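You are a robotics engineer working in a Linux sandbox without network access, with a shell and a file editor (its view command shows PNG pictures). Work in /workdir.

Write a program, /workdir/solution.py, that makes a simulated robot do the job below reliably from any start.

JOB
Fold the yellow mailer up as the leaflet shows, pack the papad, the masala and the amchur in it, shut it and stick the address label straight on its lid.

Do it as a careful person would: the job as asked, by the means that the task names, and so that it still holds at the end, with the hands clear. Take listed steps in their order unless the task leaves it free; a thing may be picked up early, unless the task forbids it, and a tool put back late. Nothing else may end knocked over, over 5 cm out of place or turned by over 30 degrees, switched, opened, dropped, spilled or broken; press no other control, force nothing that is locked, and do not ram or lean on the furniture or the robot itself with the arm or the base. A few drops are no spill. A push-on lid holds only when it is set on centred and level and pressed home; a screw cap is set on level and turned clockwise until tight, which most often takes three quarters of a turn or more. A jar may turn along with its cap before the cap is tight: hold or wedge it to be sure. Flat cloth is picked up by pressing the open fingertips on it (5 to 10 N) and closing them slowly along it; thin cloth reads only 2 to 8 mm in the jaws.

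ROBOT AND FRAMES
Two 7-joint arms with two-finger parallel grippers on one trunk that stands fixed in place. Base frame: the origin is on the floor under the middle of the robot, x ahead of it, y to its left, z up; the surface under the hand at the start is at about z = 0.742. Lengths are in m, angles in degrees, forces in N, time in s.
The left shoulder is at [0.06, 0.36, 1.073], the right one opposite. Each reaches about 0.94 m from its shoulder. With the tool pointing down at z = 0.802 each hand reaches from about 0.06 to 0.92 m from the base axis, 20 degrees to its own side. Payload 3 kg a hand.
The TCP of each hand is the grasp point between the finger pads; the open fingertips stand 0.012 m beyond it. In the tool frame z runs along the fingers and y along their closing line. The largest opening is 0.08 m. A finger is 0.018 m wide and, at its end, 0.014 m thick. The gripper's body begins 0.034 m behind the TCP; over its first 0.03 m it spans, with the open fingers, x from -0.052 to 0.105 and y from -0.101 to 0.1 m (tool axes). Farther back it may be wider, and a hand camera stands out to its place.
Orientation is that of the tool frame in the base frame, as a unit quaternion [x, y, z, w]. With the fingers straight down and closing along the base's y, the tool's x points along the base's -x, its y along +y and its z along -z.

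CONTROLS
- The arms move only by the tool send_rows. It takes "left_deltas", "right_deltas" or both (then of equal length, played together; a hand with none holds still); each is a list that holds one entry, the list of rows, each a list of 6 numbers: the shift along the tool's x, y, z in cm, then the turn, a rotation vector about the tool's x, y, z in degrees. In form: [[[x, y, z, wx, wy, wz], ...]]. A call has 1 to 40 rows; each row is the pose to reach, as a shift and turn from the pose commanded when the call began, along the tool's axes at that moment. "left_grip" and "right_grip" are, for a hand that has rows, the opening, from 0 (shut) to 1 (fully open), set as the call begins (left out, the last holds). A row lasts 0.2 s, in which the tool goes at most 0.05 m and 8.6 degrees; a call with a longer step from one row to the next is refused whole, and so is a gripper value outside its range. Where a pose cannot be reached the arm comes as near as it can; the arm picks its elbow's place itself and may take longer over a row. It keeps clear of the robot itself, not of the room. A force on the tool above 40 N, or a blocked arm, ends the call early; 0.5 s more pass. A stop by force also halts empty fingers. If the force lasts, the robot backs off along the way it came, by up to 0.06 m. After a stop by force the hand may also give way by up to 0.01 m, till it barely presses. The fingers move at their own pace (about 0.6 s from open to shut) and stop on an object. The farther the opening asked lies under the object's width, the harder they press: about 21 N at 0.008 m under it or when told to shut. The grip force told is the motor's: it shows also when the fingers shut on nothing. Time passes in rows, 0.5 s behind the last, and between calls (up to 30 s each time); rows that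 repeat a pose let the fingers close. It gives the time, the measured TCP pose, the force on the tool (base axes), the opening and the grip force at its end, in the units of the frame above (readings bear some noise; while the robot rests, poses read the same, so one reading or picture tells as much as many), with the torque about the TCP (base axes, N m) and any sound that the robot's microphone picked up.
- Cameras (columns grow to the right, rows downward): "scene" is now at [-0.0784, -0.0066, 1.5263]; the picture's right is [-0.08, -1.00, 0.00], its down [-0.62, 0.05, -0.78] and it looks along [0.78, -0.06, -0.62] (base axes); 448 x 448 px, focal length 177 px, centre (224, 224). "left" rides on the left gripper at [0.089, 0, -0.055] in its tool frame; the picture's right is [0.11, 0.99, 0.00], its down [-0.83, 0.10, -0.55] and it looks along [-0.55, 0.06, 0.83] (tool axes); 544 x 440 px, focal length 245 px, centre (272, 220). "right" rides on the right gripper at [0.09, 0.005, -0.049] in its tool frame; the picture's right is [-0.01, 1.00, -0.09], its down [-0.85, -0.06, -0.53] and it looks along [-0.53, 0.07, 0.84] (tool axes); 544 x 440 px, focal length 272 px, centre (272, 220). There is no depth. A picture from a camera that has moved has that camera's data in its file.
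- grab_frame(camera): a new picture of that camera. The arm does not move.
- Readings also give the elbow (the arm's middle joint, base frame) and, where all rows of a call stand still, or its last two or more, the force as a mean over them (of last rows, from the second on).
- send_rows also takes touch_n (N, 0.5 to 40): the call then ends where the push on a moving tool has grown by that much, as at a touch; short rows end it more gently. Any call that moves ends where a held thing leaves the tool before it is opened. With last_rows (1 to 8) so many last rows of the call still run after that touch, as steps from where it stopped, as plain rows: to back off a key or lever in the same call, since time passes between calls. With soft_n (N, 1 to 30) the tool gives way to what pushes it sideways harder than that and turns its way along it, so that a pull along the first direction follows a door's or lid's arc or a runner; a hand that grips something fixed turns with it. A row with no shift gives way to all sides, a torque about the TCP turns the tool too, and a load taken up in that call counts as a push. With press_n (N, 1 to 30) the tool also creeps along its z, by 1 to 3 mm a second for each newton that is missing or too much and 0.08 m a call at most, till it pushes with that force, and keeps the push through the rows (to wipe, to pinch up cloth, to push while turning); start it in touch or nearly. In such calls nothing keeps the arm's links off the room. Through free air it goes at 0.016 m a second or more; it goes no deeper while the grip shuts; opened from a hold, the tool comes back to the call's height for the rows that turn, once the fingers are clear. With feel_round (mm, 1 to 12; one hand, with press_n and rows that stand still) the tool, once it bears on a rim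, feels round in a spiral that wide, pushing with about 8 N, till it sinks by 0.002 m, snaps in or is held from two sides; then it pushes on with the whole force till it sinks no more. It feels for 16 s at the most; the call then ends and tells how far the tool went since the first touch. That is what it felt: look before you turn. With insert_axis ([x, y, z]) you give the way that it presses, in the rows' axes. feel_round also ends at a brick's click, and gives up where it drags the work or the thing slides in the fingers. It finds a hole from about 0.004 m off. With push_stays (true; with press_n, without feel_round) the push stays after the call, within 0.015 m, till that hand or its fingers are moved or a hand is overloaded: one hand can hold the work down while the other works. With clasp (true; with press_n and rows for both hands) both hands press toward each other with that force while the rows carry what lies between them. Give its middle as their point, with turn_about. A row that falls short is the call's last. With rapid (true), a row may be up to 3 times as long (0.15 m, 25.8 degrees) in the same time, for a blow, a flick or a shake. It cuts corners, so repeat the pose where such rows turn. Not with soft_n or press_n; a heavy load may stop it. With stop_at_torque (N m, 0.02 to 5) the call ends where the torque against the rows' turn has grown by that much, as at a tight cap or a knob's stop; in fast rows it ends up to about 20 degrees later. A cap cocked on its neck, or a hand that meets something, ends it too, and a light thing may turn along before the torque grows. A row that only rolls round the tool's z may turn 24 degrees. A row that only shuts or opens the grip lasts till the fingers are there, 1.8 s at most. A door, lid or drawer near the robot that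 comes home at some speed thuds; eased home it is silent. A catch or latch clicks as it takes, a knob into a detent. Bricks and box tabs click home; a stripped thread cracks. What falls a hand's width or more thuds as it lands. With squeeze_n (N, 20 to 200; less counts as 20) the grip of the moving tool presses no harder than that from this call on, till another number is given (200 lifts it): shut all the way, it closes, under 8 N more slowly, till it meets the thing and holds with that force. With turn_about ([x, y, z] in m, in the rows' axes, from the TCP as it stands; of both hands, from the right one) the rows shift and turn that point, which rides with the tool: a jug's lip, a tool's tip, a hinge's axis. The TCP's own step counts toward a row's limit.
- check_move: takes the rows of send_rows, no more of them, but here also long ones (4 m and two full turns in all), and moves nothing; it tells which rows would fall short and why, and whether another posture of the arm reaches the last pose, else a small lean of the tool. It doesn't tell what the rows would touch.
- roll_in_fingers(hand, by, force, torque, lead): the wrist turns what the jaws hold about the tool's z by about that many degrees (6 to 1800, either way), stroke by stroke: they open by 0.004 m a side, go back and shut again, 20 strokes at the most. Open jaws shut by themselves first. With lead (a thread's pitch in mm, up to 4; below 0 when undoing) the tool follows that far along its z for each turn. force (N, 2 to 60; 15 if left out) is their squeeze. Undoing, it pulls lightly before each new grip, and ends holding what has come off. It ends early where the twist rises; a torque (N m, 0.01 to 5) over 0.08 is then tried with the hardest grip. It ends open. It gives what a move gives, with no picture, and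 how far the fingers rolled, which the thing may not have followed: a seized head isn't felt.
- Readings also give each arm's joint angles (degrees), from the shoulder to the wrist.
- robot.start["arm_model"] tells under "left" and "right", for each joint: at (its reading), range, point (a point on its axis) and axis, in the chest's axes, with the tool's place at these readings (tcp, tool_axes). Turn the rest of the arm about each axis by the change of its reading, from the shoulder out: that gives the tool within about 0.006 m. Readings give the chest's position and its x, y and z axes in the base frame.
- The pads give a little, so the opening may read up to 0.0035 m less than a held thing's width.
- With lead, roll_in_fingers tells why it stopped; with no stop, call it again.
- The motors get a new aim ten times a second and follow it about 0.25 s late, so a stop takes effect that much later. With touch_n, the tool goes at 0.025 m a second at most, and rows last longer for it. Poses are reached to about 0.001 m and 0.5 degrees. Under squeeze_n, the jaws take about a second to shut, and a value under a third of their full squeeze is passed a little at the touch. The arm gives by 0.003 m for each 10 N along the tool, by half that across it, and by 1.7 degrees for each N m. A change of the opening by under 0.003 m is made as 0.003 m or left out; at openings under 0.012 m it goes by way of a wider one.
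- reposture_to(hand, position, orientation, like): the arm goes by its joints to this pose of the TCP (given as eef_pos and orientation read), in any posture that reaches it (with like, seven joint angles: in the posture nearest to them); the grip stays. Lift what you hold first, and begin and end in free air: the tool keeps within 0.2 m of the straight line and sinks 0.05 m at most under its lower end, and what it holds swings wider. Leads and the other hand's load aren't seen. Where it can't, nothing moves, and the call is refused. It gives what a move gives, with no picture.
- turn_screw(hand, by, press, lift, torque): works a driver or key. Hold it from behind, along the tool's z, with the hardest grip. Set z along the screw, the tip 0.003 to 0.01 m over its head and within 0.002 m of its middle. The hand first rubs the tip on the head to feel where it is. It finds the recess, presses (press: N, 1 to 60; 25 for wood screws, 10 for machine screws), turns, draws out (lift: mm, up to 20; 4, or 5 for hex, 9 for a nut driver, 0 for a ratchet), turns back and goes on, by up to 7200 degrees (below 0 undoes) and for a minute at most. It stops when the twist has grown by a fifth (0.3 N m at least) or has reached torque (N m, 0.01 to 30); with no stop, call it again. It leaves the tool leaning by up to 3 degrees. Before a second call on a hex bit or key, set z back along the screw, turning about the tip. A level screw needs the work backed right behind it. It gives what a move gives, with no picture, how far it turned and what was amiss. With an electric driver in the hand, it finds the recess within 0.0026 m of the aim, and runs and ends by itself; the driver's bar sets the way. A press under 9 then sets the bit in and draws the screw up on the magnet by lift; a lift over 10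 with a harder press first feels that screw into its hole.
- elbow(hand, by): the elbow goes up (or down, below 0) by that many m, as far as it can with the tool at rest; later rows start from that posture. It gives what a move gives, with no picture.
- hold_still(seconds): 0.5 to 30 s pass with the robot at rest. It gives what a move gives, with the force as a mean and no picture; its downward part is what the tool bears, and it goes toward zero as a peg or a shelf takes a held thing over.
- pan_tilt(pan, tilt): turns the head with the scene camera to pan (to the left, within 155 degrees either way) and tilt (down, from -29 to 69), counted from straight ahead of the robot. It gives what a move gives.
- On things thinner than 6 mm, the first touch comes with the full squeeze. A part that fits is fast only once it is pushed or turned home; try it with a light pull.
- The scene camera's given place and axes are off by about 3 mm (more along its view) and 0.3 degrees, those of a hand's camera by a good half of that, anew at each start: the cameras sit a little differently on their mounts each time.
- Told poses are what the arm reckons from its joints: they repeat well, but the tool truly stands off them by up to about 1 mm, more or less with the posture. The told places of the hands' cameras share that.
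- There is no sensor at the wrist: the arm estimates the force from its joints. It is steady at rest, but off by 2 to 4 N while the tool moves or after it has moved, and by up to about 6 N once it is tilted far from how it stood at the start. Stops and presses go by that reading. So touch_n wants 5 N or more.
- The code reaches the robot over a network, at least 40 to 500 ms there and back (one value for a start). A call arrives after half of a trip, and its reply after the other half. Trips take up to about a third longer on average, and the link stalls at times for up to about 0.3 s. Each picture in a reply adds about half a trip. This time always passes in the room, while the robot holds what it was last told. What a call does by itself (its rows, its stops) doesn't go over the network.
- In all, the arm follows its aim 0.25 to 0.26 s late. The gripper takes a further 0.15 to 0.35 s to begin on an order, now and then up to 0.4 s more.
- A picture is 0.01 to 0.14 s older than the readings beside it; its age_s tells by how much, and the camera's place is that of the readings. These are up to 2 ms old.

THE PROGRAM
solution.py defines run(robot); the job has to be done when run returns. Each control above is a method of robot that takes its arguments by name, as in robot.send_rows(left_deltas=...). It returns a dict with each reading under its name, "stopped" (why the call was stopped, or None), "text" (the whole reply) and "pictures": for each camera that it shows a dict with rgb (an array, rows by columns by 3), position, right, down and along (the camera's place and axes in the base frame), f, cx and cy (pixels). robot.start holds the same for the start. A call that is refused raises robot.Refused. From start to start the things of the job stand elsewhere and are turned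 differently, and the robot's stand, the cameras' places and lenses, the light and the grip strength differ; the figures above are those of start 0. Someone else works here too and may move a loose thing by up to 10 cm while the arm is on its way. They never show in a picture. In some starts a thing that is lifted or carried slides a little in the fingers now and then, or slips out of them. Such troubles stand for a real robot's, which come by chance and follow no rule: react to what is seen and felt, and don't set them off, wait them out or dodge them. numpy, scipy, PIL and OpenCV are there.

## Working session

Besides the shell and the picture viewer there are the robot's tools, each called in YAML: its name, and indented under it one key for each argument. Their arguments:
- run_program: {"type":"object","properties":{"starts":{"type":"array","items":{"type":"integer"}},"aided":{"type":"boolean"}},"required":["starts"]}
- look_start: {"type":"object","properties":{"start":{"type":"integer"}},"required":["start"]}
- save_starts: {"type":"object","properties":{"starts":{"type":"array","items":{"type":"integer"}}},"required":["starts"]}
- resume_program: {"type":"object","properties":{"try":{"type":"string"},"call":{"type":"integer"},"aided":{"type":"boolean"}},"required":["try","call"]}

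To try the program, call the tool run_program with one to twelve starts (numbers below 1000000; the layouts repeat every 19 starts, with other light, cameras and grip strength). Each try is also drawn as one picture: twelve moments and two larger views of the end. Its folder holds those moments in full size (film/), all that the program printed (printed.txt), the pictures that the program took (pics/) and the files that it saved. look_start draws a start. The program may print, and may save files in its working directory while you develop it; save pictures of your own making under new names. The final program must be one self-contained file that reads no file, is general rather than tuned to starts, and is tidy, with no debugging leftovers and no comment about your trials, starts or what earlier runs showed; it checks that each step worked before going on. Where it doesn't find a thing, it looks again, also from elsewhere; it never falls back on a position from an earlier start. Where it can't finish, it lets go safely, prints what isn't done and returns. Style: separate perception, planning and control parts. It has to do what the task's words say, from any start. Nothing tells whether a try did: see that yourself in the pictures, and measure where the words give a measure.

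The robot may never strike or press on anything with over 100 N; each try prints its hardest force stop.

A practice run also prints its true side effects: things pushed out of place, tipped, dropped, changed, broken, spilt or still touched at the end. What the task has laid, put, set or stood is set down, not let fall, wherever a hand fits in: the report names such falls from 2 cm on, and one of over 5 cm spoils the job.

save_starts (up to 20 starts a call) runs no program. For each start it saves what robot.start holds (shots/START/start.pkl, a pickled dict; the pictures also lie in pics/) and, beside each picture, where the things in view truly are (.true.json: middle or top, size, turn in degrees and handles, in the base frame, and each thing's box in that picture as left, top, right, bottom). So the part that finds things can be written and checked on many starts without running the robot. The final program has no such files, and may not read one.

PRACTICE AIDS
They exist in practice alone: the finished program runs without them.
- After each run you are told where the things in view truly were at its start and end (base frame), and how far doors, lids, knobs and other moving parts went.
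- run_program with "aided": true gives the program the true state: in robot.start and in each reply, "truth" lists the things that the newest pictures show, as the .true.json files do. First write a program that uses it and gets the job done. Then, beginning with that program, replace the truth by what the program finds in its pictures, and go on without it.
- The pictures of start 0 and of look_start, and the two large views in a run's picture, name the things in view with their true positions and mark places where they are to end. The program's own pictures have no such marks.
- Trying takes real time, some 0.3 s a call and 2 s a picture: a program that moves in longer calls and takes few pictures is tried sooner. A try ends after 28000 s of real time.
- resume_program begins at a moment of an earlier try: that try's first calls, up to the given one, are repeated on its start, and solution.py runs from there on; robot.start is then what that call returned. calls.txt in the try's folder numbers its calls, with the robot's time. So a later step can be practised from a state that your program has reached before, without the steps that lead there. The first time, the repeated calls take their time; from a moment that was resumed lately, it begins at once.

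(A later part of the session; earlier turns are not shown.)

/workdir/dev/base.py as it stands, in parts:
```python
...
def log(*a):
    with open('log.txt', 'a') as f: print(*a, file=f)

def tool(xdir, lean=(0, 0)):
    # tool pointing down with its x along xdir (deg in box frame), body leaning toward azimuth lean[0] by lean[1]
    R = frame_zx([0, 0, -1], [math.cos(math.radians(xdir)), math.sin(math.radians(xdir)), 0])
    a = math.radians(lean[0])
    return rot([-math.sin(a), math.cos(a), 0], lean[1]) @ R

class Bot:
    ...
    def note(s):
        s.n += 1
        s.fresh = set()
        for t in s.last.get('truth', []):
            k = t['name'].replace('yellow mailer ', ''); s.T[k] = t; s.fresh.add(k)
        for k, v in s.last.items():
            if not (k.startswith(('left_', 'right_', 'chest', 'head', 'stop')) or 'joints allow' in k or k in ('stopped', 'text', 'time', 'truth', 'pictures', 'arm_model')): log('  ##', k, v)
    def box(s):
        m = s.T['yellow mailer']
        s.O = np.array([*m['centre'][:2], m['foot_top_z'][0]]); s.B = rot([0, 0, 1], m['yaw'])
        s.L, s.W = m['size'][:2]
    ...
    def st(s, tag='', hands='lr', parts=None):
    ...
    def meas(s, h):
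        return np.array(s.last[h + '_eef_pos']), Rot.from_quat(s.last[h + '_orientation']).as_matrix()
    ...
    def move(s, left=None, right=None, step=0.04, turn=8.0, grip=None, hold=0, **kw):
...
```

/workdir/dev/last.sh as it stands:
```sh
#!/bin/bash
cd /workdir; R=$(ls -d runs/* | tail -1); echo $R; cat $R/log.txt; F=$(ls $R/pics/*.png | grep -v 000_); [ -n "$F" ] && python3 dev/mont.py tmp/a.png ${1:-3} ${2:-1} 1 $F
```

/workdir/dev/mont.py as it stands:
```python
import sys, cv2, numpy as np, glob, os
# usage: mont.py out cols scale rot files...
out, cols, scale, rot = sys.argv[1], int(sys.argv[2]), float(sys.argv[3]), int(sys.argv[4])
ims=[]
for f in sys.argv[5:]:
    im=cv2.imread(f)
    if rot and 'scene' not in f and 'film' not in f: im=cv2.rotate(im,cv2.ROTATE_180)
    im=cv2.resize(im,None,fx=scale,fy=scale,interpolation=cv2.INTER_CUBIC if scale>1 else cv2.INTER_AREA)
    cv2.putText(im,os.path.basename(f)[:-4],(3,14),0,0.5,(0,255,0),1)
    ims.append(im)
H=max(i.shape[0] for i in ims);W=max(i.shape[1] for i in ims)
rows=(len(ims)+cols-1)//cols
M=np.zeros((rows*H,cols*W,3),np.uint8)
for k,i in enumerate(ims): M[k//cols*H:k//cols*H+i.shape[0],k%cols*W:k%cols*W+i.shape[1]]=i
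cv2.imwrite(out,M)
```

```bash
cd /workdir; dev/last.sh 2; R=$(ls -d runs/* | tail -1); python3 - <<EOF
import pickle,cv2,numpy as np
S=pickle.load(open('$R/S.pkl','rb'))
ims=[]
for (pic,(p,R)),ax,rng,res in zip(S,(0,0,1),((-0.09,0.13,-0.18,0.04),(-0.055,0.055,-0.08,0.03),(-0.11,0.11,-0.18,0.04)),(3000,6000,3000)):
    a=np.arange(660)/res+rng[0]; z=np.arange(660)/res+rng[2]
    A,Z=np.meshgrid(a,z)
    P=p+A[...,None]*R[:,ax]+Z[...,None]*R[:,2]-pic['position']
    d=P@pic['along'];u=P@pic['right']/d*pic['f']+pic['cx']-0.5;v=P@pic['down']/d*pic['f']+pic['cy']-0.5
    im=cv2.remap(pic['rgb'],u.astype('f'),v.astype('f'),cv2.INTER_CUBIC)[...,::-1].copy()
    g=im.copy()
    for k in range(-20,20):
        c=(0,0,255) if k%5==0 else (255,200,0)
        x=int(round((k/100-rng[0])*res)); cv2.line(g,(x,0),(x,660),c,1)
        y=int(round((k/100-rng[2])*res)); cv2.line(g,(0,y),(660,y),c,1)
        if k%5==0: cv2.putText(im,str(k),(x,12),0,0.5,(0,0,255),2);cv2.putText(im,str(k),(0,y),0,0.5,(0,0,255),2)
    ims.append(cv2.addWeighted(im,0.65,g,0.35,0))
cv2.imwrite('tmp/a.png',np.hstack(ims))
EOF
```

```text
runs/007_start0
STOP in row 4 (left hand): the force on the tool passed its limit at 61 N (the readings
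  ## left hand out of reach, approached as far as the arm can row 13 (row 13: the arm would meet the other arm; short by 0.014 m and 3.0 degrees)
  ## right hand out of reach, approached as far as the arm can row 13 (row 13: the arm would meet the other arm; short by 0.023 m and 5.0 degrees)
STOP in row 13 (left hand): the arm was blocked (arm near the other arm); the commanded
[8] above l:-105.3,-8.1,167.3 F1.6,1.5,-2.2 w64 r:206.0,23.3,161.5 F1.6,0.2,-1.4 w80 M0,0,2 y-100 t0 |
[9] near l:-73.9,0.9,9.9 F0.7,-0.1,0.6 w64 r:203.0,23.0,162.5 F-0.4,-0.2,-0.9 w80 M0,0,2 y-100 t0 |
[10] pressL l:-73.7,1.8,4.0 F-5.6,-8.1,23.9 w64 r:202.8,22.7,162.8 F-0.4,-0.3,-1.1 w80 M1,1,2 y-100 t0 |
[13] pad table r:271.6,25.4,3.1 F-1.6,0.7,3.1 w80 M2,1,2 y-100 t0 |
[14] edge r:252.7,25.6,3.1 F3.3,0.8,2.8 w80 M2,1,2 y-100 t0 |
[15] push r:251.9,25.5,2.9 F4.1,0.8,2.7 w80 M2,1,2 y-100 t0 |
[16] lift r:249.9,24.7,12.0 F-0.5,-0.1,-1.3 w80 M2,1,2 y-100 t0 |
[17] lift r:246.7,25.0,21.3 F0.7,-0.7,-0.8 w80 M2,1,2 y-100 t0 |
[18] lift r:240.9,25.5,31.9 F0.6,0.9,0.3 w80 M2,1,2 y-100 t0 |
[19] off r:280.4,24.7,36.3 F-0.3,0.2,-0.8 w80 M2,1,2 y-100 t0 |
  ## right hand out of reach, approached as far as the arm can row 2 (row 2: the arm would meet the other arm; short by 0.009 m and 0.0 degrees)
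off right 0.0586
  ## the right forearm leant on something, up to 24 N 
  ## the right forearm leant on something, up to 36 N 
  ## hardest press of base, trunk or arm so far 35 N
STOP in row 11 (left hand): the force on the tool passed its limit at 47 N (the reading
  ## right hand out of reach, approached as far as the arm can row 1 (row 1: joint 7 at its end (1 is at the shoulder); short by 0.007 m and 0.0 degrees)
  ## the right forearm leant on something, up to 22 N 
  ## hardest press of base, trunk or arm so far 35 N
off right 0.0322
[23] flat r:240.3,26.0,35.7 F-0.1,0.7,0.2 w80 M1,1,2 y-101 t0 |
  ## right hand out of reach, approached as far as the arm can row 1 (row 1: joint 7 at its end (1 is at the shoulder); short by 0.029 m and 2.0 degrees)
  ## hardest press of base, trunk or arm so far 35 N
off right 0.0287
  ## right hand out of reach, approached as far as the arm can row 1 (row 1: joint 7 at its end (1 is at the shoulder); short by 0.019 m and 1.0 degrees)
  ## hardest press of base, trunk or arm so far 35 N
off right 0.0392
  ## hardest press of base, trunk or arm so far 35 N
[26] back table r:233.8,26.3,37.2 F-0.1,0.2,0.6 w0 M1,1,2 y-101 t0 |
  ## right hand out of reach, approached as far as the arm can row 16 (row 16: the arm would meet the other arm; short by 0.003 m and 1.0 degrees)
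  ## hardest press of base, trunk or arm so far 35 N
off right 0.011
[27] edge r:224.5,28.3,38.7 F1.0,0.9,-0.3 w0 M1,1,2 y-101 t0 |
  ## hardest press of base, trunk or arm so far 35 N
[28] push r:224.5,28.2,38.7 F1.0,0.8,-0.3 w0 M1,1,2 y-101 t0 |
  ## right hand out of reach, approached as far as the arm can row 2 (row 2: the arm would meet the other arm; short by 0.004 m and 0.0 degrees)
  ## hardest press of base, trunk or arm so far 35 N
off right 0.0102
[29] lift r:224.5,28.3,38.7 F1.0,0.8,-0.2 w0 M1,1,2 y-101 t0 |
  ## right hand out of reach, approached as far as the arm can row 1 (row 1: joint 7 at its end (1 is at the shoulder); short by 0.012 m and 0.0 degrees)
  ## hardest press of base, trunk or arm so far 35 N
off right 0.0207
[30] lift r:224.5,28.3,38.7 F1.0,0.8,-0.3 w0 M1,1,2 y-101 t0 |
  ## right hand out of reach, approached as far as the arm can row 1 (row 1: joint 7 at its end (1 is at the shoulder); short by 0.023 m and 0.0 degrees)
  ## hardest press of base, trunk or arm so far 35 N
off right 0.032
[31] lift r:224.5,28.3,38.7 F1.0,0.8,-0.2 w0 M1,1,2 y-101 t0 |
  ## right hand out of reach, approached as far as the arm can row 1 (row 1: joint 7 at its end (1 is at the shoulder); short by 0.004 m and 2.0 degrees)
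  ## hardest press of base, trunk or arm so far 35 N
[32] off r:224.5,28.3,38.7 F1.0,1.0,-0.2 w0 M1,1,2 y-101 t0 |
  ## right hand out of reach, approached as far as the arm can row 1 (row 1: joint 7 at its end (1 is at the shoulder); short by 0.019 m and 0.0 degrees)
  ## hardest press of base, trunk or arm so far 35 N
off right 0.0553
  ## right hand out of reach, approached as far as the arm can row 6 (row 6: joint 7 at its end (1 is at the shoulder); short by 0.004 m and 1.0 degrees)
  ## hardest press of base, trunk or arm so far 35 N
off right 0.0357
  ## right hand out of reach, approached as far as the arm can row 1 (row 1: joint 7 at its end (1 is at the shoulder); short by 0.037 m and 2.0 degrees)
  ## hardest press of base, trunk or arm so far 35 N
off right 0.0554
  ## right hand out of reach, approached as far as the arm can row 1 (row 1: joint 7 at its end (1 is at the shoulder); short by 0.02 m and 2.0 degrees)
  ## hardest press of base, trunk or arm so far 35 N
off right 0.0407
[36] flat r:220.0,29.9,48.8 F0.2,0.3,0.5 w0 M1,1,2 y-101 t0 |
  ## hardest press of base, trunk or arm so far 35 N
  ## hardest press of base, trunk or arm so far 35 N
  ## hardest press of base, trunk or arm so far 35 N
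[39] side table r:244.0,24.4,1.1 F-0.1,-0.3,2.8 w0 M1,1,2 y-101 t0 |
  ## hardest press of base, trunk or arm so far 35 N
[40] edge r:224.3,24.8,1.2 F0.3,0.2,2.7 w0 M-10,2,2 y-100 t0 |
  ## hardest press of base, trunk or arm so far 35 N
[41] push r:222.9,25.1,1.0 F0.5,0.8,2.4 w0 M-11,3,2 y-100 t0 |
  ## hardest press of base, trunk or arm so far 35 N
[42] lift r:222.2,24.5,10.2 F-0.6,0.5,-1.5 w0 M-11,3,2 y-100 t0 |
  ## hardest press of base, trunk or arm so far 35 N
[43] lift r:218.5,24.9,20.7 F-0.4,0.0,-0.8 w0 M-11,3,2 y-100 t0 |
  ## hardest press of base, trunk or arm so far 35 N
[44] lift r:212.7,24.7,30.7 F0.4,1.1,-0.9 w0 M-11,3,2 y-100 t0 |
  ## hardest press of base, trunk or arm so far 35 N
[45] off r:248.9,25.3,38.7 F-1.5,1.4,1.0 w0 M-11,3,2 y-100 t0 |
  ## hardest press of base, trunk or arm so far 35 N
  ## hardest press of base, trunk or arm so far 35 N
  ## hardest press of base, trunk or arm so far 35 N
[48] flat r:209.4,25.4,68.5 F0.2,0.7,-1.0 w0 M-11,3,2 y-101 t0 |
```

View /workdir/tmp/a.png

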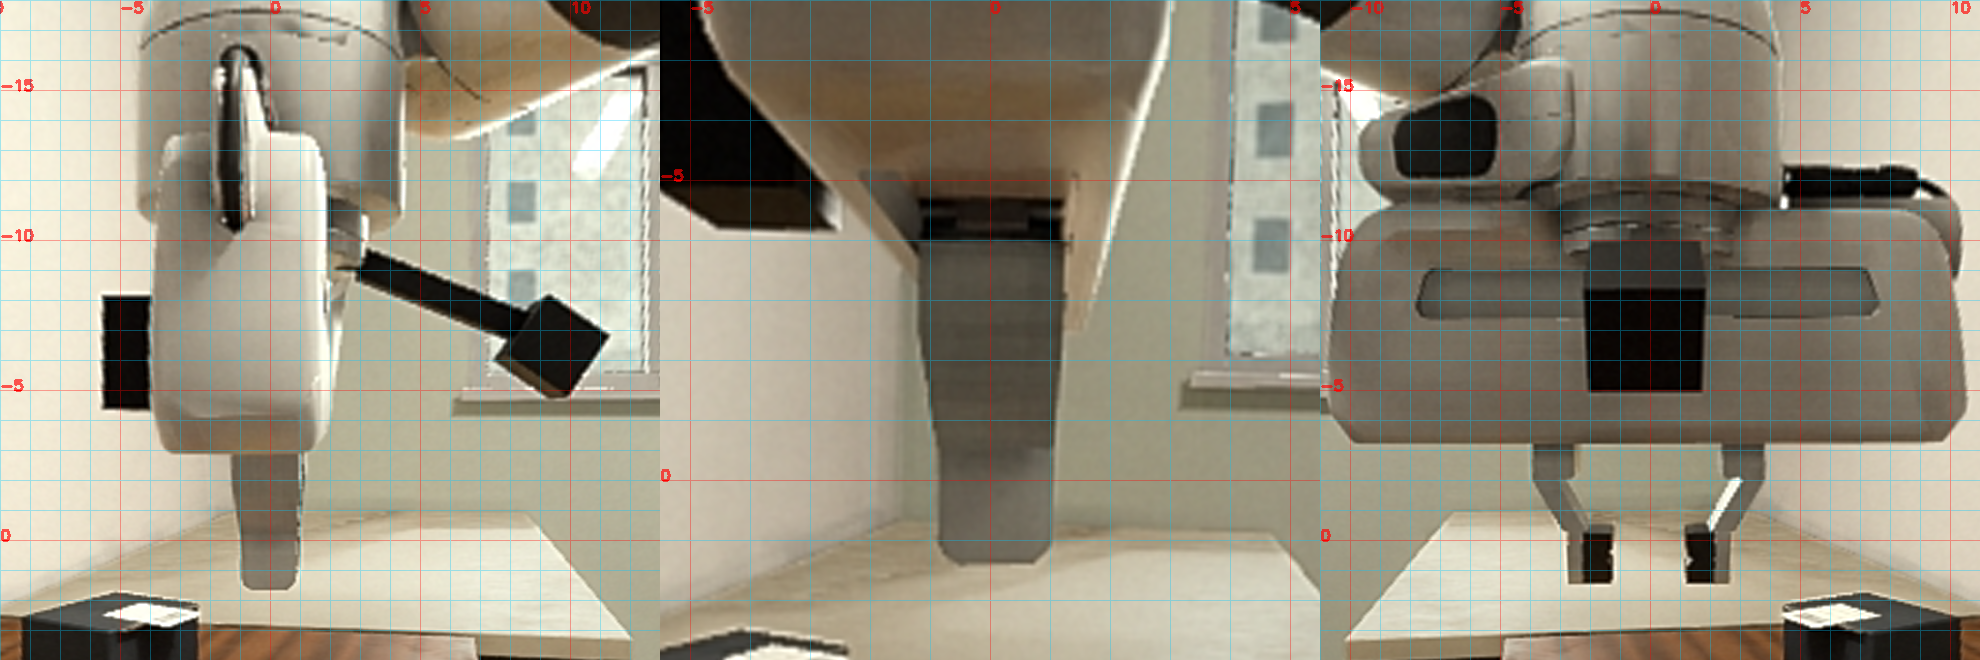

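```bash
cd /workdir && python3 - <<'EOF'
s=open('dev/base.py').read()
s=s.replace("'head', 'stop'))","'head', 'stop', 'hardest'))")
s=s.replace("""        s.fresh = set()
""","""        s.fresh = set()
        with open('raw.jsonl', 'a') as f: f.write(json.dumps({k: v for k, v in s.last.items() if k not in ('pictures', 'text')}) + '\\n')
""")
open('dev/base.py','w').write(s)
EOF
cat > dev/e2.py <<'EOF'
def run(robot):
    b = Bot(robot); b.box(); P=b.P
    RL = tool(-90); RR = tool(-90); off=(0,0.014,0.012)
    b.move(left=P(-0.04,0.02,0.1,RL), right=P(0.235,0.025,0.1,RR,off), grip={'left':0.8,'right':0}); b.st('above')
    b.move(left=P(-0.04,0.02,0.006,RL), right=P(0.235,0.025,0.004,RR,off)); b.st('near')
    r=b.move(left=b.cmd['left'],hold=6,press_n=20,push_stays=True); b.st('pressL')
    b.move(right=b.cmd['right'],hold=6,press_n=3); b.st(' table','r')
    b.cmd['right']=(b.meas('right')[0],b.cmd['right'][1])
    p,R=b.cmd['right']
    b.move(right=(p+b.B@[-0.02,0,0.0005],R),step=0.0007,touch_n=7); b.st('edge','r')
    p,R=b.cmd['right']
    b.move(right=(p+b.B@[-0.001,0,0],R),hold=1); b.st('push','r')
    b.pic('right')
    for j in range(4):
        b.move(right=[(p+b.B@[-(0.07-math.sqrt(0.07**2-h*h))-0.001,0,h],R) for h in np.linspace(0.002,0.01,5)+0.01*j]); b.st('lift','r')
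    b.pic('right')
    for u,z in ((0.19,0.06),(0.17,0.075),(0.15,0.088),(0.13,0.095),(0.11,0.1),(0.09,0.1)):
        b.move(right=P(u,0.025,z,RR,off),step=0.006); b.st('up','r')
    b.pic('right')
    b.move(right=P(0.22,0.025,0.1,RR,off)); b.st('off','r')
    # front wall
    RF=tool(0); off=(0,-0.014,0.012)
    b.move(right=P(0.2,-0.13,0.1,RF,off)); b.st('','r')
    b.move(right=P(0.07,-0.13,0.05,RF,off)); b.st('','r')
    b.move(right=P(0.07,-0.12,0.0,RF,off)); b.st('','r')
    b.move(right=P(0.07,-0.10,0.0,RF,off),step=0.0007,touch_n=7); b.st('edge','r')
    p,R=b.cmd['right']
    try:
        b.move(right=(p+[0,0,0.02],R),step=0.002,press_n=5,insert_axis=[0,-1,0]); b.st('pressup','r')
    except Exception as e: log(e)
    b.pic('right')
EOF
cat dev/base.py dev/e2.py > solution.py
```

```text
(no output)
```

run_program:
  starts: [0]
  aided: true

```text
start 0: the program ran to its end; ended at 45 s after 27 calls; force stops 0; side effects: parcel is still touched; picture: runs/008_start0/film.png
truly, at the start (base frame, m): yellow mailer middle [0.52, -0.26, 0.744], turned -100.0 degrees; papad middle [0.598, 0.066, 0.751], turned 90.0 degrees; yellow mailer inside top [0.524, -0.261, 0.745], turned -100.0 degrees; masala middle [0.574, 0.168, 0.752], turned -62.0 degrees; amchur middle [0.802, -0.16, 0.753], turned -111.0 degrees; address label middle [0.692, -0.547, 0.818], turned -119.0 degrees; yellow mailer right back ear middle [0.58, -0.388, 0.744], turned to 0.0 degrees (shut 90.0, open 0.0); yellow mailer right outer wall middle [0.497, -0.384, 0.744], turned to -0.0 degrees (shut 90.0, open 0.0); yellow mailer right wall top middle [0.491, -0.419, 0.744], turned to -0.0 degrees (shut 90.0, open 0.0); yellow mailer right inner wall middle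 [0.485, -0.452, 0.744], turned to -0.0 degrees (shut 90.0, open 0.0); yellow mailer back wall middle [0.603, -0.276, 0.744], turned to -0.0 degrees (shut 90.0, open 0.0); yellow mailer right lid wing middle [0.665, -0.395, 0.744], turned to 0.0 degrees (shut 90.0, open 0.0); yellow mailer right front ear middle [0.418, -0.358, 0.744], turned to -0.0 degrees (shut 90.0, open 0.0); yellow mailer lid middle [0.683, -0.291, 0.744], turned to -0.0 degrees (shut 90.0, open 0.0); yellow mailer front wall middle [0.438, -0.245, 0.744], turned to -0.0 degrees (shut 90.0, open 0.0); yellow mailer left inner wall middle [0.555, -0.069, 0.744], turned to -0.0 degrees (shut 90.0, open 0.0)
truly, at the end (base frame, m): yellow mailer middle [0.522, -0.262, 0.744], turned -100.0 degrees; papad middle [0.598, 0.066, 0.751], turned 90.0 degrees; masala middle [0.574, 0.168, 0.752], turned -62.0 degrees; amchur middle [0.802, -0.16, 0.753], turned -111.0 degrees; yellow mailer right front ear middle [0.42, -0.359, 0.744], turned to 0.0 degrees (shut 90.0, open 0.0); yellow mailer front wall middle [0.439, -0.247, 0.744], turned to 0.0 degrees (shut 90.0, open 0.0); yellow mailer left outer wall middle [0.544, -0.138, 0.744], turned to 0.0 degrees (shut 90.0, open 0.0); yellow mailer left back ear middle [0.623, -0.165, 0.744], turned to 0.0 degrees (shut 90.0, open 0.0); yellow mailer left wall top middle [0.55, -0.104, 0.744], turned to -0.0 degrees (shut 90.0, open 0.0); yellow mailer left front ear middle [0.461, -0.135, 0.744], turned to 0.0 degrees (shut 90.0, open 0.0); yellow mailer right outer wall middle [0.499, -0.386, 0.744], turned to 0.0 degrees (shut 90.0, open 0.0); yellow mailer left inner wall middle [0.557, -0.071, 0.744], turned to -0.0 degrees (shut 90.0, open 0.0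); yellow mailer left lid wing middle [0.705, -0.188, 0.744], turned to 0.0 degrees (shut 90.0, open 0.0); mailer leaflet middle [0.966, -0.34, 0.875], turned -99.0 degrees
truly, parts that move: yellow mailer right back ear turns from 90 (shut) to 0 (open) degrees: 0 at the start, 0 to 0 on the way, 0 at the end; yellow mailer right outer wall turns from 90 (shut) to 0 (open) degrees: -0 at the start, -0 to -0 on the way, 0 at the end; yellow mailer right wall top turns from 90 (shut) to 0 (open) degrees: -0 at the start, -0 to -0 on the way, 0 at the end; yellow mailer right inner wall turns from 90 (shut) to 0 (open) degrees: -0 at the start, -0 to -0 on the way, -0 at the end; yellow mailer back wall turns from 90 (shut) to 0 (open) degrees: -0 at the start, -0 to -0 on the way, 0 at the end; yellow mailer right lid wing turns from 90 (shut) to 0 (open) degrees: 0 at the start, 0 to 0 on the way, 0 at the end; yellow mailer right front ear turns from 90 (shut) to 0 (open) degrees: -0 at the start, -0 to -0 on the way, 0 at the end; yellow mailer lid turns from 90 (shut) to 0 (open) degrees: -0 at the start, -0 to -0 on the way, -0 at the end
```

```bash
cd /workdir; dev/last.sh 4 0.8
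```

```text
runs/008_start0
[1] above l:-40.4,20.4,100.8 F1.1,-0.1,0.3 w64 r:249.0,25.2,100.4 F1.0,0.7,-0.2 w0 M0,0,2 y-100 t0 |
[2] near l:-40.5,20.3,5.8 F0.2,-1.3,0.8 w64 r:248.5,25.2,3.6 F0.9,-0.5,-0.5 w0 M0,0,2 y-100 t0 |
[3] pressL l:-39.3,21.3,3.8 F-5.2,-7.3,19.9 w64 r:248.7,24.6,4.4 F0.7,-0.2,-0.4 w0 M1,1,2 y-100 t0 |
[4]  table r:248.3,24.6,0.7 F0.6,0.7,1.6 w0 M1,1,2 y-100 t0 |
STOP in row 5 (right hand): the force on the tool changed by as much as was asked; the 
[5] edge r:246.6,23.8,0.8 F-0.4,-1.2,2.1 w0 M1,1,2 y-100 t0 |
[6] push r:246.6,23.9,0.8 F0.6,-1.8,2.2 w0 M1,1,2 y-100 t0 |
[8] lift r:245.6,24.4,9.9 F-0.8,0.6,0.0 w0 M1,1,2 y-100 t0 |
[9] lift r:243.7,24.3,20.0 F-0.9,0.1,-0.6 w0 M1,1,2 y-100 t0 |
[10] lift r:239.8,24.4,30.5 F-1.1,0.8,-0.7 w0 M1,1,2 y-100 t0 |
[11] lift r:233.7,24.7,39.6 F0.0,0.0,-0.6 w0 M1,1,2 y-100 t0 |
[13] up r:205.0,25.6,59.2 F-1.0,-0.4,-1.3 w0 M1,1,2 y-100 t0 |
[14] up r:184.6,25.9,73.9 F-0.2,0.3,-0.2 w0 M1,1,2 y-100 t0 |
[15] up r:164.2,25.2,87.0 F1.3,-0.2,-0.3 w0 M2,1,2 y-100 t0 |
[16] up r:144.3,25.7,94.1 F0.9,-0.1,-0.5 w0 M2,1,2 y-100 t0 |
[17] up r:124.0,25.5,99.0 F0.8,0.7,-1.4 w0 M2,1,2 y-100 t0 |
  ## right hand out of reach, approached as far as the arm can row 4 (row 4: the arm would meet the other arm; short by 0.006 m and 0.0 degrees)
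[18] up r:110.1,25.5,99.0 F1.0,0.7,-0.5 w0 M2,1,2 y-100 t0 |
  ## right hand out of reach, approached as far as the arm can row 4 (row 4: the arm would meet the other arm; short by 0.006 m and 0.0 degrees)
[20] off r:240.4,25.1,98.6 F-0.7,0.4,-0.8 w0 M2,1,2 y-100 t0 |
[21]  r:206.5,-143.7,98.4 F-0.1,0.6,0.8 w0 M2,1,2 y-100 t0 |
[22]  r:76.5,-143.8,47.6 F0.4,0.8,1.8 w0 M2,1,2 y-100 t0 |
STOP in row 2 (left hand): the arm was blocked (hand on something outside); the command
[23]  r:77.4,-138.0,27.6 F0.7,0.3,-1.5 w0 M2,1,2 y-100 t0 |
STOP in row 4 (left hand): the arm was blocked (hand on something outside); the command
[25] edge r:70.7,-119.9,6.4 F0.4,-0.2,0.4 w0 M2,2,2 y-100 t0 |
STOP in row 3 (left hand): the arm was blocked (hand on something outside); the command
[26] pressup r:71.2,-118.7,8.6 F-1.0,-0.2,0.2 w0 M2,2,2 y-100 t0 |
```

View /workdir/tmp/a.png

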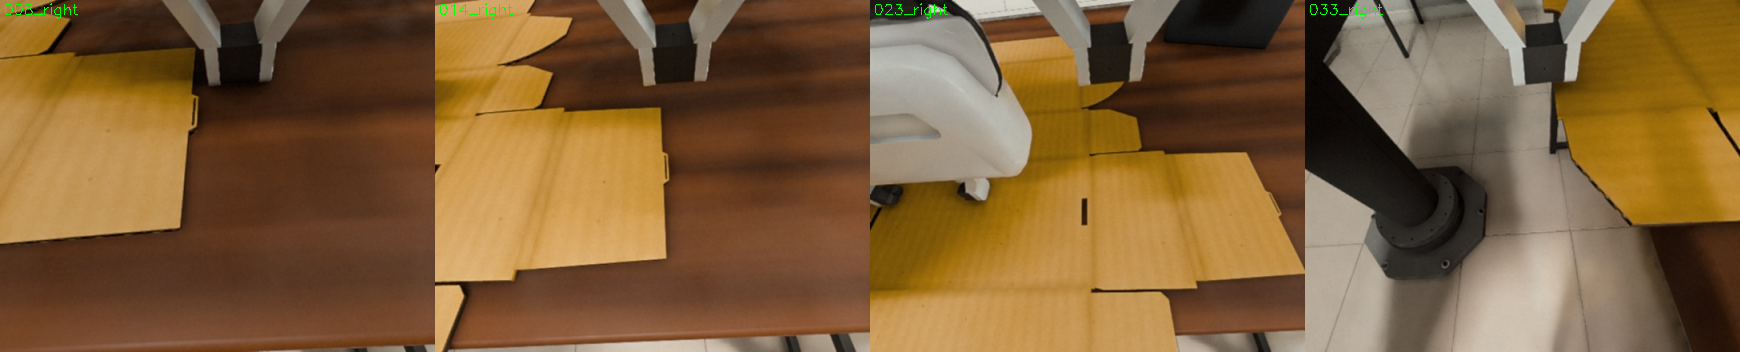

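```bash
cd /workdir && cat > dev/e2.py <<'EOF'
def run(robot):
    b = Bot(robot); b.box(); P=b.P
    RL = tool(-90); RR = tool(-90); off=(0,0.014,0.012)
    b.move(right=P(0.235,0.025,0.004,RR,off)); b.st('','r')
    b.move(right=P(0.229,0.025,0.0013,RR,off),step=0.002); b.st('','r')
    b.move(right=P(0.2225,0.025,0.0013,RR,off),step=0.001); b.st('edge','r')
    p,R=b.cmd['right']
    b.pic('right')
    for j in range(4):
        b.move(right=[(p+b.B@[-(0.07-math.sqrt(0.07**2-h*h)),0,h],R) for h in np.linspace(0.002,0.01,5)+0.01*j]); b.st('lift','r')
    b.pic('right')
    for u,z in ((0.19,0.06),(0.17,0.075),(0.15,0.088),(0.13,0.095),(0.11,0.1)):
        b.move(right=P(u,0.025,z,RR,off),step=0.006); b.st('up','r')
    b.pic('right')
    b.move(right=P(0.22,0.025,0.1,RR,off)); b.st('off','r')
    # front wall
    RF=tool(0); off=(0,-0.014,0.012)
    b.move(right=P(0.24,-0.15,0.1,RF,off)); b.st('','r')
    b.move(right=P(0.07,-0.15,0.1,RF,off)); b.st('','r')
    for i in range(3):
        r=b.move(right=P(0.07,-0.12,0.0,RF,off),step=0.01); b.st('')
        if not r['stopped']: break
        log(r['text'])
    b.move(right=P(0.07,-0.114,0.0,RF,off),step=0.001); b.st('edge','r')
    p,R=b.cmd['right']
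    try:
        b.move(right=(p,R),hold=3,press_n=5,insert_axis=[0,-1,0]); b.st('press','r')
        b.move(right=(p+[0,0,0.01],R),step=0.001,press_n=5,insert_axis=[0,-1,0]); b.st('pressup','r')
        b.move(right=(p+[0,0,0.02],R),step=0.001,press_n=5,insert_axis=[0,-1,0]); b.st('pressup','r')
    except Exception as e: log(e)
    b.pic('right')
EOF
cat dev/base.py dev/e2.py > solution.py
```

```text
(no output)
```

resume_program:
  try: "runs/008_start0"
  call: 4
  aided: true

```text
start 0: the program crashed; ended at 49 s after 24 calls; force stops 0; side effects: parcel is still touched; picture: runs/009_start0/film.png
truly, at the start (base frame, m): yellow mailer middle [0.52, -0.26, 0.744], turned -100.0 degrees; papad middle [0.598, 0.066, 0.751], turned 90.0 degrees; yellow mailer inside top [0.524, -0.261, 0.745], turned -100.0 degrees; masala middle [0.574, 0.168, 0.752], turned -62.0 degrees; amchur middle [0.802, -0.16, 0.753], turned -111.0 degrees; address label middle [0.692, -0.547, 0.818], turned -119.0 degrees; yellow mailer right back ear middle [0.58, -0.388, 0.744], turned to 0.0 degrees (shut 90.0, open 0.0); yellow mailer right outer wall middle [0.497, -0.384, 0.744], turned to -0.0 degrees (shut 90.0, open 0.0); yellow mailer right wall top middle [0.491, -0.419, 0.744], turned to -0.0 degrees (shut 90.0, open 0.0); yellow mailer right inner wall middle [0.485, -0.452, 0.744], turned to -0.0 degrees (shut 90.0, open 0.0); yellow mailer back wall middle [0.603, -0.276, 0.744], turned to -0.0 degrees (shut 90.0, open 0.0); yellow mailer right lid wing middle [0.665, -0.395, 0.744], turned to 0.0 degrees (shut 90.0, open 0.0); yellow mailer right front ear middle [0.418, -0.358, 0.744], turned to -0.0 degrees (shut 90.0, open 0.0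); yellow mailer lid middle [0.683, -0.291, 0.744], turned to -0.0 degrees (shut 90.0, open 0.0); yellow mailer front wall middle [0.438, -0.245, 0.744], turned to -0.0 degrees (shut 90.0, open 0.0); yellow mailer left inner wall middle [0.555, -0.069, 0.744], turned to -0.0 degrees (shut 90.0, open 0.0)
truly, at the end (base frame, m): yellow mailer middle [0.521, -0.262, 0.744], turned -100.0 degrees; papad middle [0.598, 0.066, 0.751], turned 90.0 degrees; yellow mailer inside top [0.525, -0.263, 0.745], turned -100.0 degrees; masala middle [0.574, 0.168, 0.752], turned -62.0 degrees; amchur middle [0.802, -0.16, 0.753], turned -111.0 degrees; address label middle [0.692, -0.547, 0.818], turned -119.0 degrees; yellow mailer back wall middle [0.604, -0.277, 0.744], turned to 0.0 degrees (shut 90.0, open 0.0); yellow mailer left outer wall middle [0.544, -0.138, 0.744], turned to 0.0 degrees (shut 90.0, open 0.0); yellow mailer left back ear middle [0.623, -0.165, 0.744], turned to 0.0 degrees (shut 90.0, open 0.0); yellow mailer right front ear middle [0.42, -0.359, 0.744], turned to 0.0 degrees (shut 90.0, open 0.0); yellow mailer front wall middle [0.439, -0.247, 0.744], turned to 0.0 degrees (shut 90.0, open 0.0); yellow mailer left wall top middle [0.551, -0.104, 0.744], turned to -0.0 degrees (shut 90.0, open 0.0); yellow mailer left front ear middle [0.461, -0.135, 0.744], turned to 0.0 degrees (shut 90.0, open 0.0); yellow mailer left inner wall middle [0.557, -0.07, 0.744], turned to -0.0 degrees (shut 90.0, open 0.0); yellow mailer right inner wall middle [0.486, -0.451, 0.756], turned to 16.5 degrees (shut 90.0, open 0.0); yellow mailer right wall top middle [0.492, -0.42, 0.744], turned to 5.0 degrees (shut 90.0, open 0.0)
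truly, parts that move: yellow mailer right back ear turns from 90 (shut) to 0 (open) degrees: 0 at the start, 0 to 0 on the way, 0 at the end; yellow mailer right outer wall turns from 90 (shut) to 0 (open) degrees: -0 at the start, -0 to 3.3 on the way, 0.1 at the end; yellow mailer right wall top turns from 90 (shut) to 0 (open) degrees: -0 at the start, -0 to 21.5 on the way, 5 at the end; yellow mailer right inner wall turns from 90 (shut) to 0 (open) degrees: -0 at the start, -0 to 42.3 on the way, 16.5 at the end; yellow mailer back wall turns from 90 (shut) to 0 (open) degrees: -0 at the start, -0 to -0 on the way, 0 at the end; yellow mailer right lid wing turns from 90 (shut) to 0 (open) degrees: 0 at the start, 0 to 0 on the way, 0 at the end; yellow mailer right front ear turns from 90 (shut) to 0 (open) degrees: -0 at the start, -0 to -0 on the way, 0 at the end; yellow mailer lid turns from 90 (shut) to 0 (open) degrees: -0 at the start, -0 to -0 on the way, -0 at the end
Traceback (most recent call last):
  File "solution.py", line 141, in run
    b.move(right=P(0.07,-0.114,0.0,RF,off),step=0.001); b.st('edge','r')
    ~~~~~~^^^^^^^^^^^^^^^^^^^^^^^^^^^^^^^^^^^^^^^^^^^^
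  File "solution.py", line 105, in move
    s.last = s.r.send_rows(**a)
             ~~~~~~~~~~~~~^^^^^
Refused: row 1 steps farther than a row can; nothing moved
```

```bash
cd /workdir; dev/last.sh 4 0.8
```

```text
runs/009_start0
[1]  r:249.6,25.1,2.7 F0.5,-0.6,-1.1 w0 M0,0,2 y-100 t0 |
[2]  r:243.1,24.8,0.7 F0.2,0.1,3.3 w0 M0,0,2 y-100 t0 |
[3] edge r:238.4,24.8,0.8 F5.7,-1.7,5.7 w0 M0,0,2 y-100 t0 |
[5] lift r:237.7,24.8,9.0 F4.2,1.4,-1.2 w0 M0,0,2 y-100 t0 | riw=2 row=2 rwt=2
[6] lift r:236.3,25.0,18.5 F5.8,0.8,-0.6 w0 M0,0,2 y-100 t0 | riw=4 row=3 rwt=5
[7] lift r:232.3,25.0,29.7 F6.5,-0.1,0.5 w0 M0,0,2 y-100 t0 | riw=12 row=1 rwt=12
[8] lift r:226.2,25.0,40.2 F5.3,4.2,0.5 w0 M0,0,2 y-100 t0 | riw=17 rwt=20
[10] up r:205.0,25.3,58.3 F2.6,2.9,1.6 w0 M0,0,2 y-100 t0 | riw=42 rwt=22
[11] up r:183.9,24.5,72.7 F1.3,0.2,-0.6 w0 M0,0,2 y-100 t0 | riw=16 rwt=5
[12] up r:164.5,25.0,85.6 F0.5,0.1,-0.9 w0 M0,0,2 y-100 t0 | riw=16 rwt=5
[13] up r:144.4,24.4,92.7 F-0.1,-0.1,-1.2 w0 M0,0,2 y-100 t0 | riw=16 rwt=5
[14] up r:124.1,24.2,98.1 F0.1,0.8,-0.5 w0 M0,0,2 y-100 t0 | riw=16 rwt=5
[16] off r:233.2,25.7,98.8 F0.6,-0.3,-0.6 w0 M0,0,2 y-100 t0 | riw=16 rwt=5
[17]  r:240.0,-163.6,98.5 F-0.1,1.2,1.1 w0 M1,0,2 y-100 t0 | riw~16 rwt~5
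  ## right hand out of reach, approached as far as the arm can row 1 (row 1: the arm would meet the robot's body; short by 0.028 m and 0.0 degrees)
off right 0.1655
[18]  r:235.5,-163.8,99.0 F0.6,0.3,0.3 w0 M1,0,2 y-100 t0 | riw~16 rwt~5
  ## right hand out of reach, approached as far as the arm can row 1 (row 1: the arm would meet the robot's body; short by 0.009 m and 0.0 degrees)
off right 0.1938
[19]  l:-39.7,20.8,4.0 F-3.9,-5.5,19.2 w64 r:234.4,-164.1,98.2 F0.5,0.4,0.1 w0 M1,0,2 y-100 t0 | riw~16 rwt~5
  ## right hand out of reach, approached as far as the arm can row 8 (row 8: the arm would meet the robot's body; short by 0.003 m and 0.0 degrees)
off right 0.0348
  ## right hand out of reach, approached as far as the arm can row 9 (row 9: the arm would meet the robot's body; short by 0.003 m and 0.0 degrees)
off right 0.0346
  ## right hand out of reach, approached as far as the arm can row 1 (row 1: joint 4 at its end (1 is at the shoulder); short by 0.036 m and 0.0 degrees)
off right 0.0746
```

```bash
cd /workdir && cat > dev/base.py <<'EOF'
import math, json, time
import numpy as np
import cv2
from scipy.spatial.transform import Rotation as Rot

def unit(v):
    v = np.asarray(v, float)
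    return v / np.linalg.norm(v)
def rz(d): return Rot.from_rotvec([0, 0, math.radians(d)]).as_matrix()
def cs(d): return math.cos(math.radians(d)), math.sin(math.radians(d))
DOWN = np.diag([-1., 1., -1.])
TIP = 0.0127
HANDS = ('left', 'right')
SIDE = {'left': 1, 'right': -1}

def ori(q):
    """q: x, y, z, yaw, lean_x, lean_y"""
    return Rot.from_rotvec(np.radians([-q[5], q[4], 0])).as_matrix() @ rz(q[3]) @ DOWN

def to_q(p, R, near):
    up = -R[:, 2]
    h = math.hypot(up[0], up[1]); a = math.degrees(math.atan2(h, up[2]))
    l = up[:2] / max(h, 1e-9) * a
    M = Rot.from_rotvec(np.radians([-l[1], l[0], 0])).as_matrix().T @ R @ DOWN
    y = math.degrees(math.atan2(M[1, 0], M[0, 0]))
    return np.array([*p, y + 360 * round((near - y) / 360), *l])

def log(*a):
    with open('log.txt', 'a') as f: print(*a, file=f)

class Bot:
    def __init__(s, robot):
        s.r = robot; s.last = robot.start
        if 'left_eef_pos' not in s.last: s.last = robot.hold_still(seconds=0.5)
        s.cmd = {h: s.meas(h) for h in HANDS}
        s.T = {}; s.n = -1; s.note()
    def meas(s, h):
        p = np.array(s.last[h + '_eef_pos']); R = Rot.from_quat(s.last[h + '_orientation']).as_matrix()
        az = math.degrees(math.atan2(p[1] - 0.36 * SIDE[h], p[0] - 0.06))
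        return to_q(p, R, az + SIDE[h] * s.last[h + '_joint angles'][6])
    def force(s, h): return np.array(s.last[h + '_force'])
    def note(s):
        s.n += 1; s.fresh = set()
        with open('raw.jsonl', 'a') as f: f.write(json.dumps({k: v for k, v in s.last.items() if k not in ('pictures', 'text')}) + '\n')
        for t in s.last.get('truth', []):
            k = t['name'].replace('yellow mailer ', ''); s.T[k] = t; s.fresh.add(k)
        for k, v in s.last.items():
            if not (k.startswith(('left_', 'right_', 'chest', 'head', 'stop', 'hardest')) or 'joints allow' in k or k in ('text', 'time', 'truth', 'pictures', 'arm_model')): log('  ##', k.replace('out of reach, approached as far as the arm can',''), v)
    def box(s):
        m = s.T['yellow mailer']
        s.O = np.array([*m['centre'][:2], s.O[2] if hasattr(s,'O') else m['foot_top_z'][0]]); s.yaw = m['yaw']; s.B = rz(s.yaw)
        s.L, s.W = m['size'][:2]
    def P(s, u, v, z, xdir=-90, lean=(0, 0), off=(0, 0, 0)):
        """off: tool-frame offset from the fingertip centre; lean: (toward +u, toward +v) degrees"""
        l = s.B[:2, :2] @ np.array(lean, float)
        q = np.array([0, 0, 0, xdir + s.yaw + 180, *l], float)
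        q[:3] = s.O + s.B @ np.array([u, v, z]) - ori(q) @ (np.array(off) + [0, 0, TIP])
        return q
    def st(s, tag='', hands='lr'):
        o = f'[{s.n}] {tag}'
        for h in HANDS:
            if h[0] in hands:
                q = s.meas(h)
                o += f' {h[0]}:' + ','.join(f'{x*1000:.1f}' for x in s.B.T @ (q[:3] + ori(q)[:, 2] * TIP - s.O)) + ' F' + ','.join(f'{x:.1f}' for x in s.B.T @ s.force(h)) + f" w{s.last[h+'_gripper_width']*1000:.0f}"
        m = s.T['yellow mailer']
        o += ' M' + ('' if 'yellow mailer' in s.fresh else '~') + ','.join(f'{x*1000:.0f}' for x in s.B.T @ (np.array(m['centre']) - s.O)) + f" y{m['yaw']-s.yaw:.0f} t{m.get('tilt')} |"
        for k, t in sorted(s.T.items()):
            if 'now' in t and abs(t['now']) > 1.5 and k in s.fresh:
                o += ' ' + ''.join(w[0] for w in k.split()) + f"={t['now']:.0f}"
        log(o)
    def pic(s, c):
        r = s.r.grab_frame(camera=c)
        keep = s.last; s.last = dict(truth=r.get('truth', [])); s.note(); s.last = keep
        return r['pictures'][c]
    def rows(s, h, poses):
        q0 = s.cmd[h]; R0 = ori(q0)
        return [[*map(float, R0.T @ (q[:3] - q0[:3]) * 100), *map(float, np.degrees(Rot.from_matrix(R0.T @ ori(q)).as_rotvec()))] for q in poses]
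    def move(s, left=None, right=None, step=0.04, turn=8.0, grip=None, hold=0, **kw):
        ways = {h: np.atleast_2d(w) for h, w in (('left', left), ('right', right)) if w is not None}
        n = max(len(w) for w in ways.values())
        dense = {h: [] for h in ways}
        prev = {h: s.cmd[h] for h in ways}
        for i in range(n):
            tgt = {h: w[min(i, len(w) - 1)] for h, w in ways.items()}
            k = 1
            for h in ways:
                d = tgt[h] - prev[h]
                k = max(k, math.ceil(np.linalg.norm(d[:3]) / step - 1e-6), math.ceil((abs(d[3]) + np.linalg.norm(d[4:])) / turn - 1e-6))
            for h in ways: dense[h] += [prev[h] + (tgt[h] - prev[h]) * j / k for j in range(1, k + 1)]
            prev = tgt
        for h in ways: dense[h] += [dense[h][-1]] * hold
        N = len(next(iter(dense.values())))
        i = 0
        while i < N:
            j = min(N, i + 40)
            for h in ways:
                for m in range(i, j):
                    if np.abs(dense[h][m] - s.cmd[h])[3:].sum() > 150: j = m; break
            a = dict(kw)
            for h in ways:
                a[h + '_deltas'] = [s.rows(h, dense[h][i:j])]
                if grip and h in grip: a[h + '_grip'] = float(grip[h])
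            s.last = s.r.send_rows(**a)
            for h in ways: s.cmd[h] = dense[h][j - 1]
            s.note()
            if s.last['stopped']:
                log('STOP', s.last['stopped'][8:150])
                for h in ways: s.cmd[h] = s.meas(h)
                break
            short = [h for h in ways if any(k.startswith(h + ' hand out of reach') for k in s.last)]
            for h in short: s.cmd[h] = s.meas(h)
            if short: break
            i = j
        return s.last
    def rel(s, h, u=0, v=0, z=0):
        q = s.cmd[h].copy(); q[:3] += s.B @ [u, v, z]; return q
EOF
cat > dev/e2.py <<'EOF'
def run(robot):
    b = Bot(robot); b.box(); P=b.P
    fw=b.T['front wall']; H=2*np.linalg.norm(np.array(fw['centre'])-fw['pivot']); log('H',H, [ (k,(b.B.T@(np.array(t['pivot'])-b.O)).round(4)[:2]) for k,t in b.T.items() if 'pivot' in t])
    hv=-b.W/2
    off=(0,-0.014,0)
    b.move(left=P(-0.03,0.035,0.1,-270,(0,20)), right=P(0.05,hv-H-0.01,0.1,0,(0,0),(0,0.014,0)), grip={'left':0.8,'right':0}); b.st('above')
    off=(0,0.014,0) if (b.B.T@ori(b.cmd['right']))[1,1]>0 else (0,-0.014,0)
    b.move(left=P(-0.03,0.035,0.008,-270,(0,20)), right=P(0.05,hv-H-0.006,0.004,0,(0,0),off)); b.st('near')
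    b.move(left=b.rel('left',z=-0.007),right=b.rel('right',z=-0.0033),step=0.001); b.st('press')
    def arc(a,r,d=0.0015,below=0.001,lean=0):
        c,s=cs(a); return P(0.05,hv-r*c-d*s,0.0015+r*s-d*c*(a>10)-below,0,(0,-lean),off)
    b.move(right=arc(0,H-0.002),step=0.001); b.st('edge')
    prev=0
    for A in (10,20,30,45):
        b.move(right=[arc(a,H-0.002) for a in np.arange(prev,A+1,2.5)]); b.st(f'lift{A}'); prev=A
    b.move(right=arc(50,H-0.002,below=0.008)); b.st('')
    b.move(right=arc(70,H-0.012,lean=25),step=0.004); b.st('70')
    b.move(right=[arc(a,H-0.012,lean=25) for a in np.arange(70,19,-10)]); b.st('back','r')
    for A in (90,105,120,135,150):
        ln=min(50,25+(A-90)/2)
        b.move(right=[arc(a,H-0.012,lean=ln) for a in np.arange(A-70,A+1,5)]); b.st(f'fold{A}')
        b.move(right=[arc(a,H-0.012,lean=ln) for a in np.arange(A,A-61,-10)]); b.st(f'back','r')
        if A==105:
            b.move(right=[arc(a,H-0.012,lean=ln) for a in np.arange(A-60,A+1,5)]); b.st(f'fold{A}')
            b.last=robot.hold_still(seconds=15); b.note(); b.st('wait')
            b.move(right=[arc(a,H-0.012,lean=ln) for a in np.arange(A,A-61,-10)]); b.st(f'back','r')
    b.last=robot.hold_still(seconds=20); b.note(); b.st('wait')
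    b.pic('right')
EOF
cat dev/base.py dev/e2.py > solution.py
```

```text
(no output)
```

run_program:
  starts: [3]
  aided: true

```text
start 3: the program ran to its end; ended at 96 s after 27 calls; force stops 2, the hardest at 46 N; side effects: parcel is still touched; picture: runs/010_start3/film.png
truly, at the start (base frame, m): yellow mailer middle [0.543, 0.049, 0.739], turned -89.0 degrees; papad middle [0.458, 0.416, 0.747], turned 4.0 degrees; yellow mailer inside top [0.547, 0.049, 0.74], turned -89.0 degrees; masala middle [0.639, 0.458, 0.747], turned 0.0 degrees; amchur middle [0.612, 0.359, 0.747], turned 178.0 degrees; address label middle [0.703, -0.347, 0.813], turned -51.0 degrees; yellow mailer right inner wall middle [0.546, -0.129, 0.739], turned to -0.0 degrees (shut 90.0, open 0.0); yellow mailer right wall top middle [0.546, -0.098, 0.739], turned to -0.0 degrees (shut 90.0, open 0.0); yellow mailer right outer wall middle [0.545, -0.067, 0.739], turned to -0.0 degrees (shut 90.0, open 0.0); yellow mailer right back ear middle [0.624, -0.058, 0.739], turned to 0.0 degrees (shut 90.0, open 0.0); yellow mailer right front ear middle [0.466, -0.06, 0.739], turned to -0.0 degrees (shut 90.0, open 0.0); yellow mailer right lid wing middle [0.705, -0.046, 0.739], turned to 0.0 degrees (shut 90.0, open 0.0); yellow mailer back wall middle [0.624, 0.05, 0.739], turned to -0.0 degrees (shut 90.0, open 0.0); yellow mailer front wall middle [0.463, 0.048, 0.739], turned to 0.0 degrees (shut 90.0, open 0.0); yellow mailer lid middle [0.703, 0.052, 0.739], turned to -0.0 degrees (shut 90.0, open 0.0); label feeder middle [0.738, -0.319, 0.775], turned -51.0 degrees
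truly, at the end (base frame, m): yellow mailer middle [0.561, 0.052, 0.739], turned -85.0 degrees; papad middle [0.458, 0.416, 0.747], turned 4.0 degrees; yellow mailer inside top [0.565, 0.052, 0.74], turned -85.0 degrees; masala middle [0.639, 0.458, 0.747], turned 0.0 degrees; amchur middle [0.612, 0.359, 0.747], turned 178.0 degrees; address label middle [0.703, -0.347, 0.813], turned -51.0 degrees; yellow mailer front wall middle [0.481, 0.046, 0.743], turned to 9.4 degrees (shut 90.0, open 0.0); yellow mailer back wall middle [0.642, 0.059, 0.739], turned to -0.0 degrees (shut 90.0, open 0.0); yellow mailer right front ear middle [0.491, -0.062, 0.743], turned to 0.0 degrees (shut 90.0, open 0.0); yellow mailer left outer wall middle [0.552, 0.168, 0.739], turned to 0.6 degrees (shut 90.0, open 0.0); yellow mailer left back ear middle [0.631, 0.166, 0.739], turned to 0.1 degrees (shut 90.0, open 0.0); yellow mailer right outer wall middle [0.57, -0.064, 0.739], turned to 0.5 degrees (shut 90.0, open 0.0); yellow mailer left wall top middle [0.549, 0.199, 0.74], turned to -0.0 degrees (shut 90.0, open 0.0); yellow mailer right wall top middle [0.573, -0.095, 0.74], turned to -0.0 degrees (shut 90.0, open 0.0); yellow mailer left front ear middle [0.474, 0.154, 0.743], turned to 0.0 degrees (shut 90.0, open 0.0); yellow mailer lid middle [0.72, 0.065, 0.739], turned to 0.0 degrees (shut 90.0, open 0.0)
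truly, parts that move: yellow mailer right inner wall turns from 90 (shut) to 0 (open) degrees: -0 at the start, -0 to -0 on the way, -0 at the end; yellow mailer right wall top turns from 90 (shut) to 0 (open) degrees: -0 at the start, -0 to -0 on the way, -0 at the end; yellow mailer right outer wall turns from 90 (shut) to 0 (open) degrees: -0 at the start, -0 to 1.6 on the way, 0.5 at the end; yellow mailer right back ear turns from 90 (shut) to 0 (open) degrees: 0 at the start, 0 to 0 on the way, 0 at the end; yellow mailer right front ear turns from 90 (shut) to 0 (open) degrees: -0 at the start, -0 to -0 on the way, 0 at the end; yellow mailer right lid wing turns from 90 (shut) to 0 (open) degrees: 0 at the start, 0 to 0 on the way, 0 at the end; yellow mailer back wall turns from 90 (shut) to 0 (open) degrees: -0 at the start, -0 to 8.8 on the way, -0 at the end; yellow mailer front wall turns from 90 (shut) to 0 (open) degrees: 0 at the start, 0 to 12 on the way, 9.4 at the end
```

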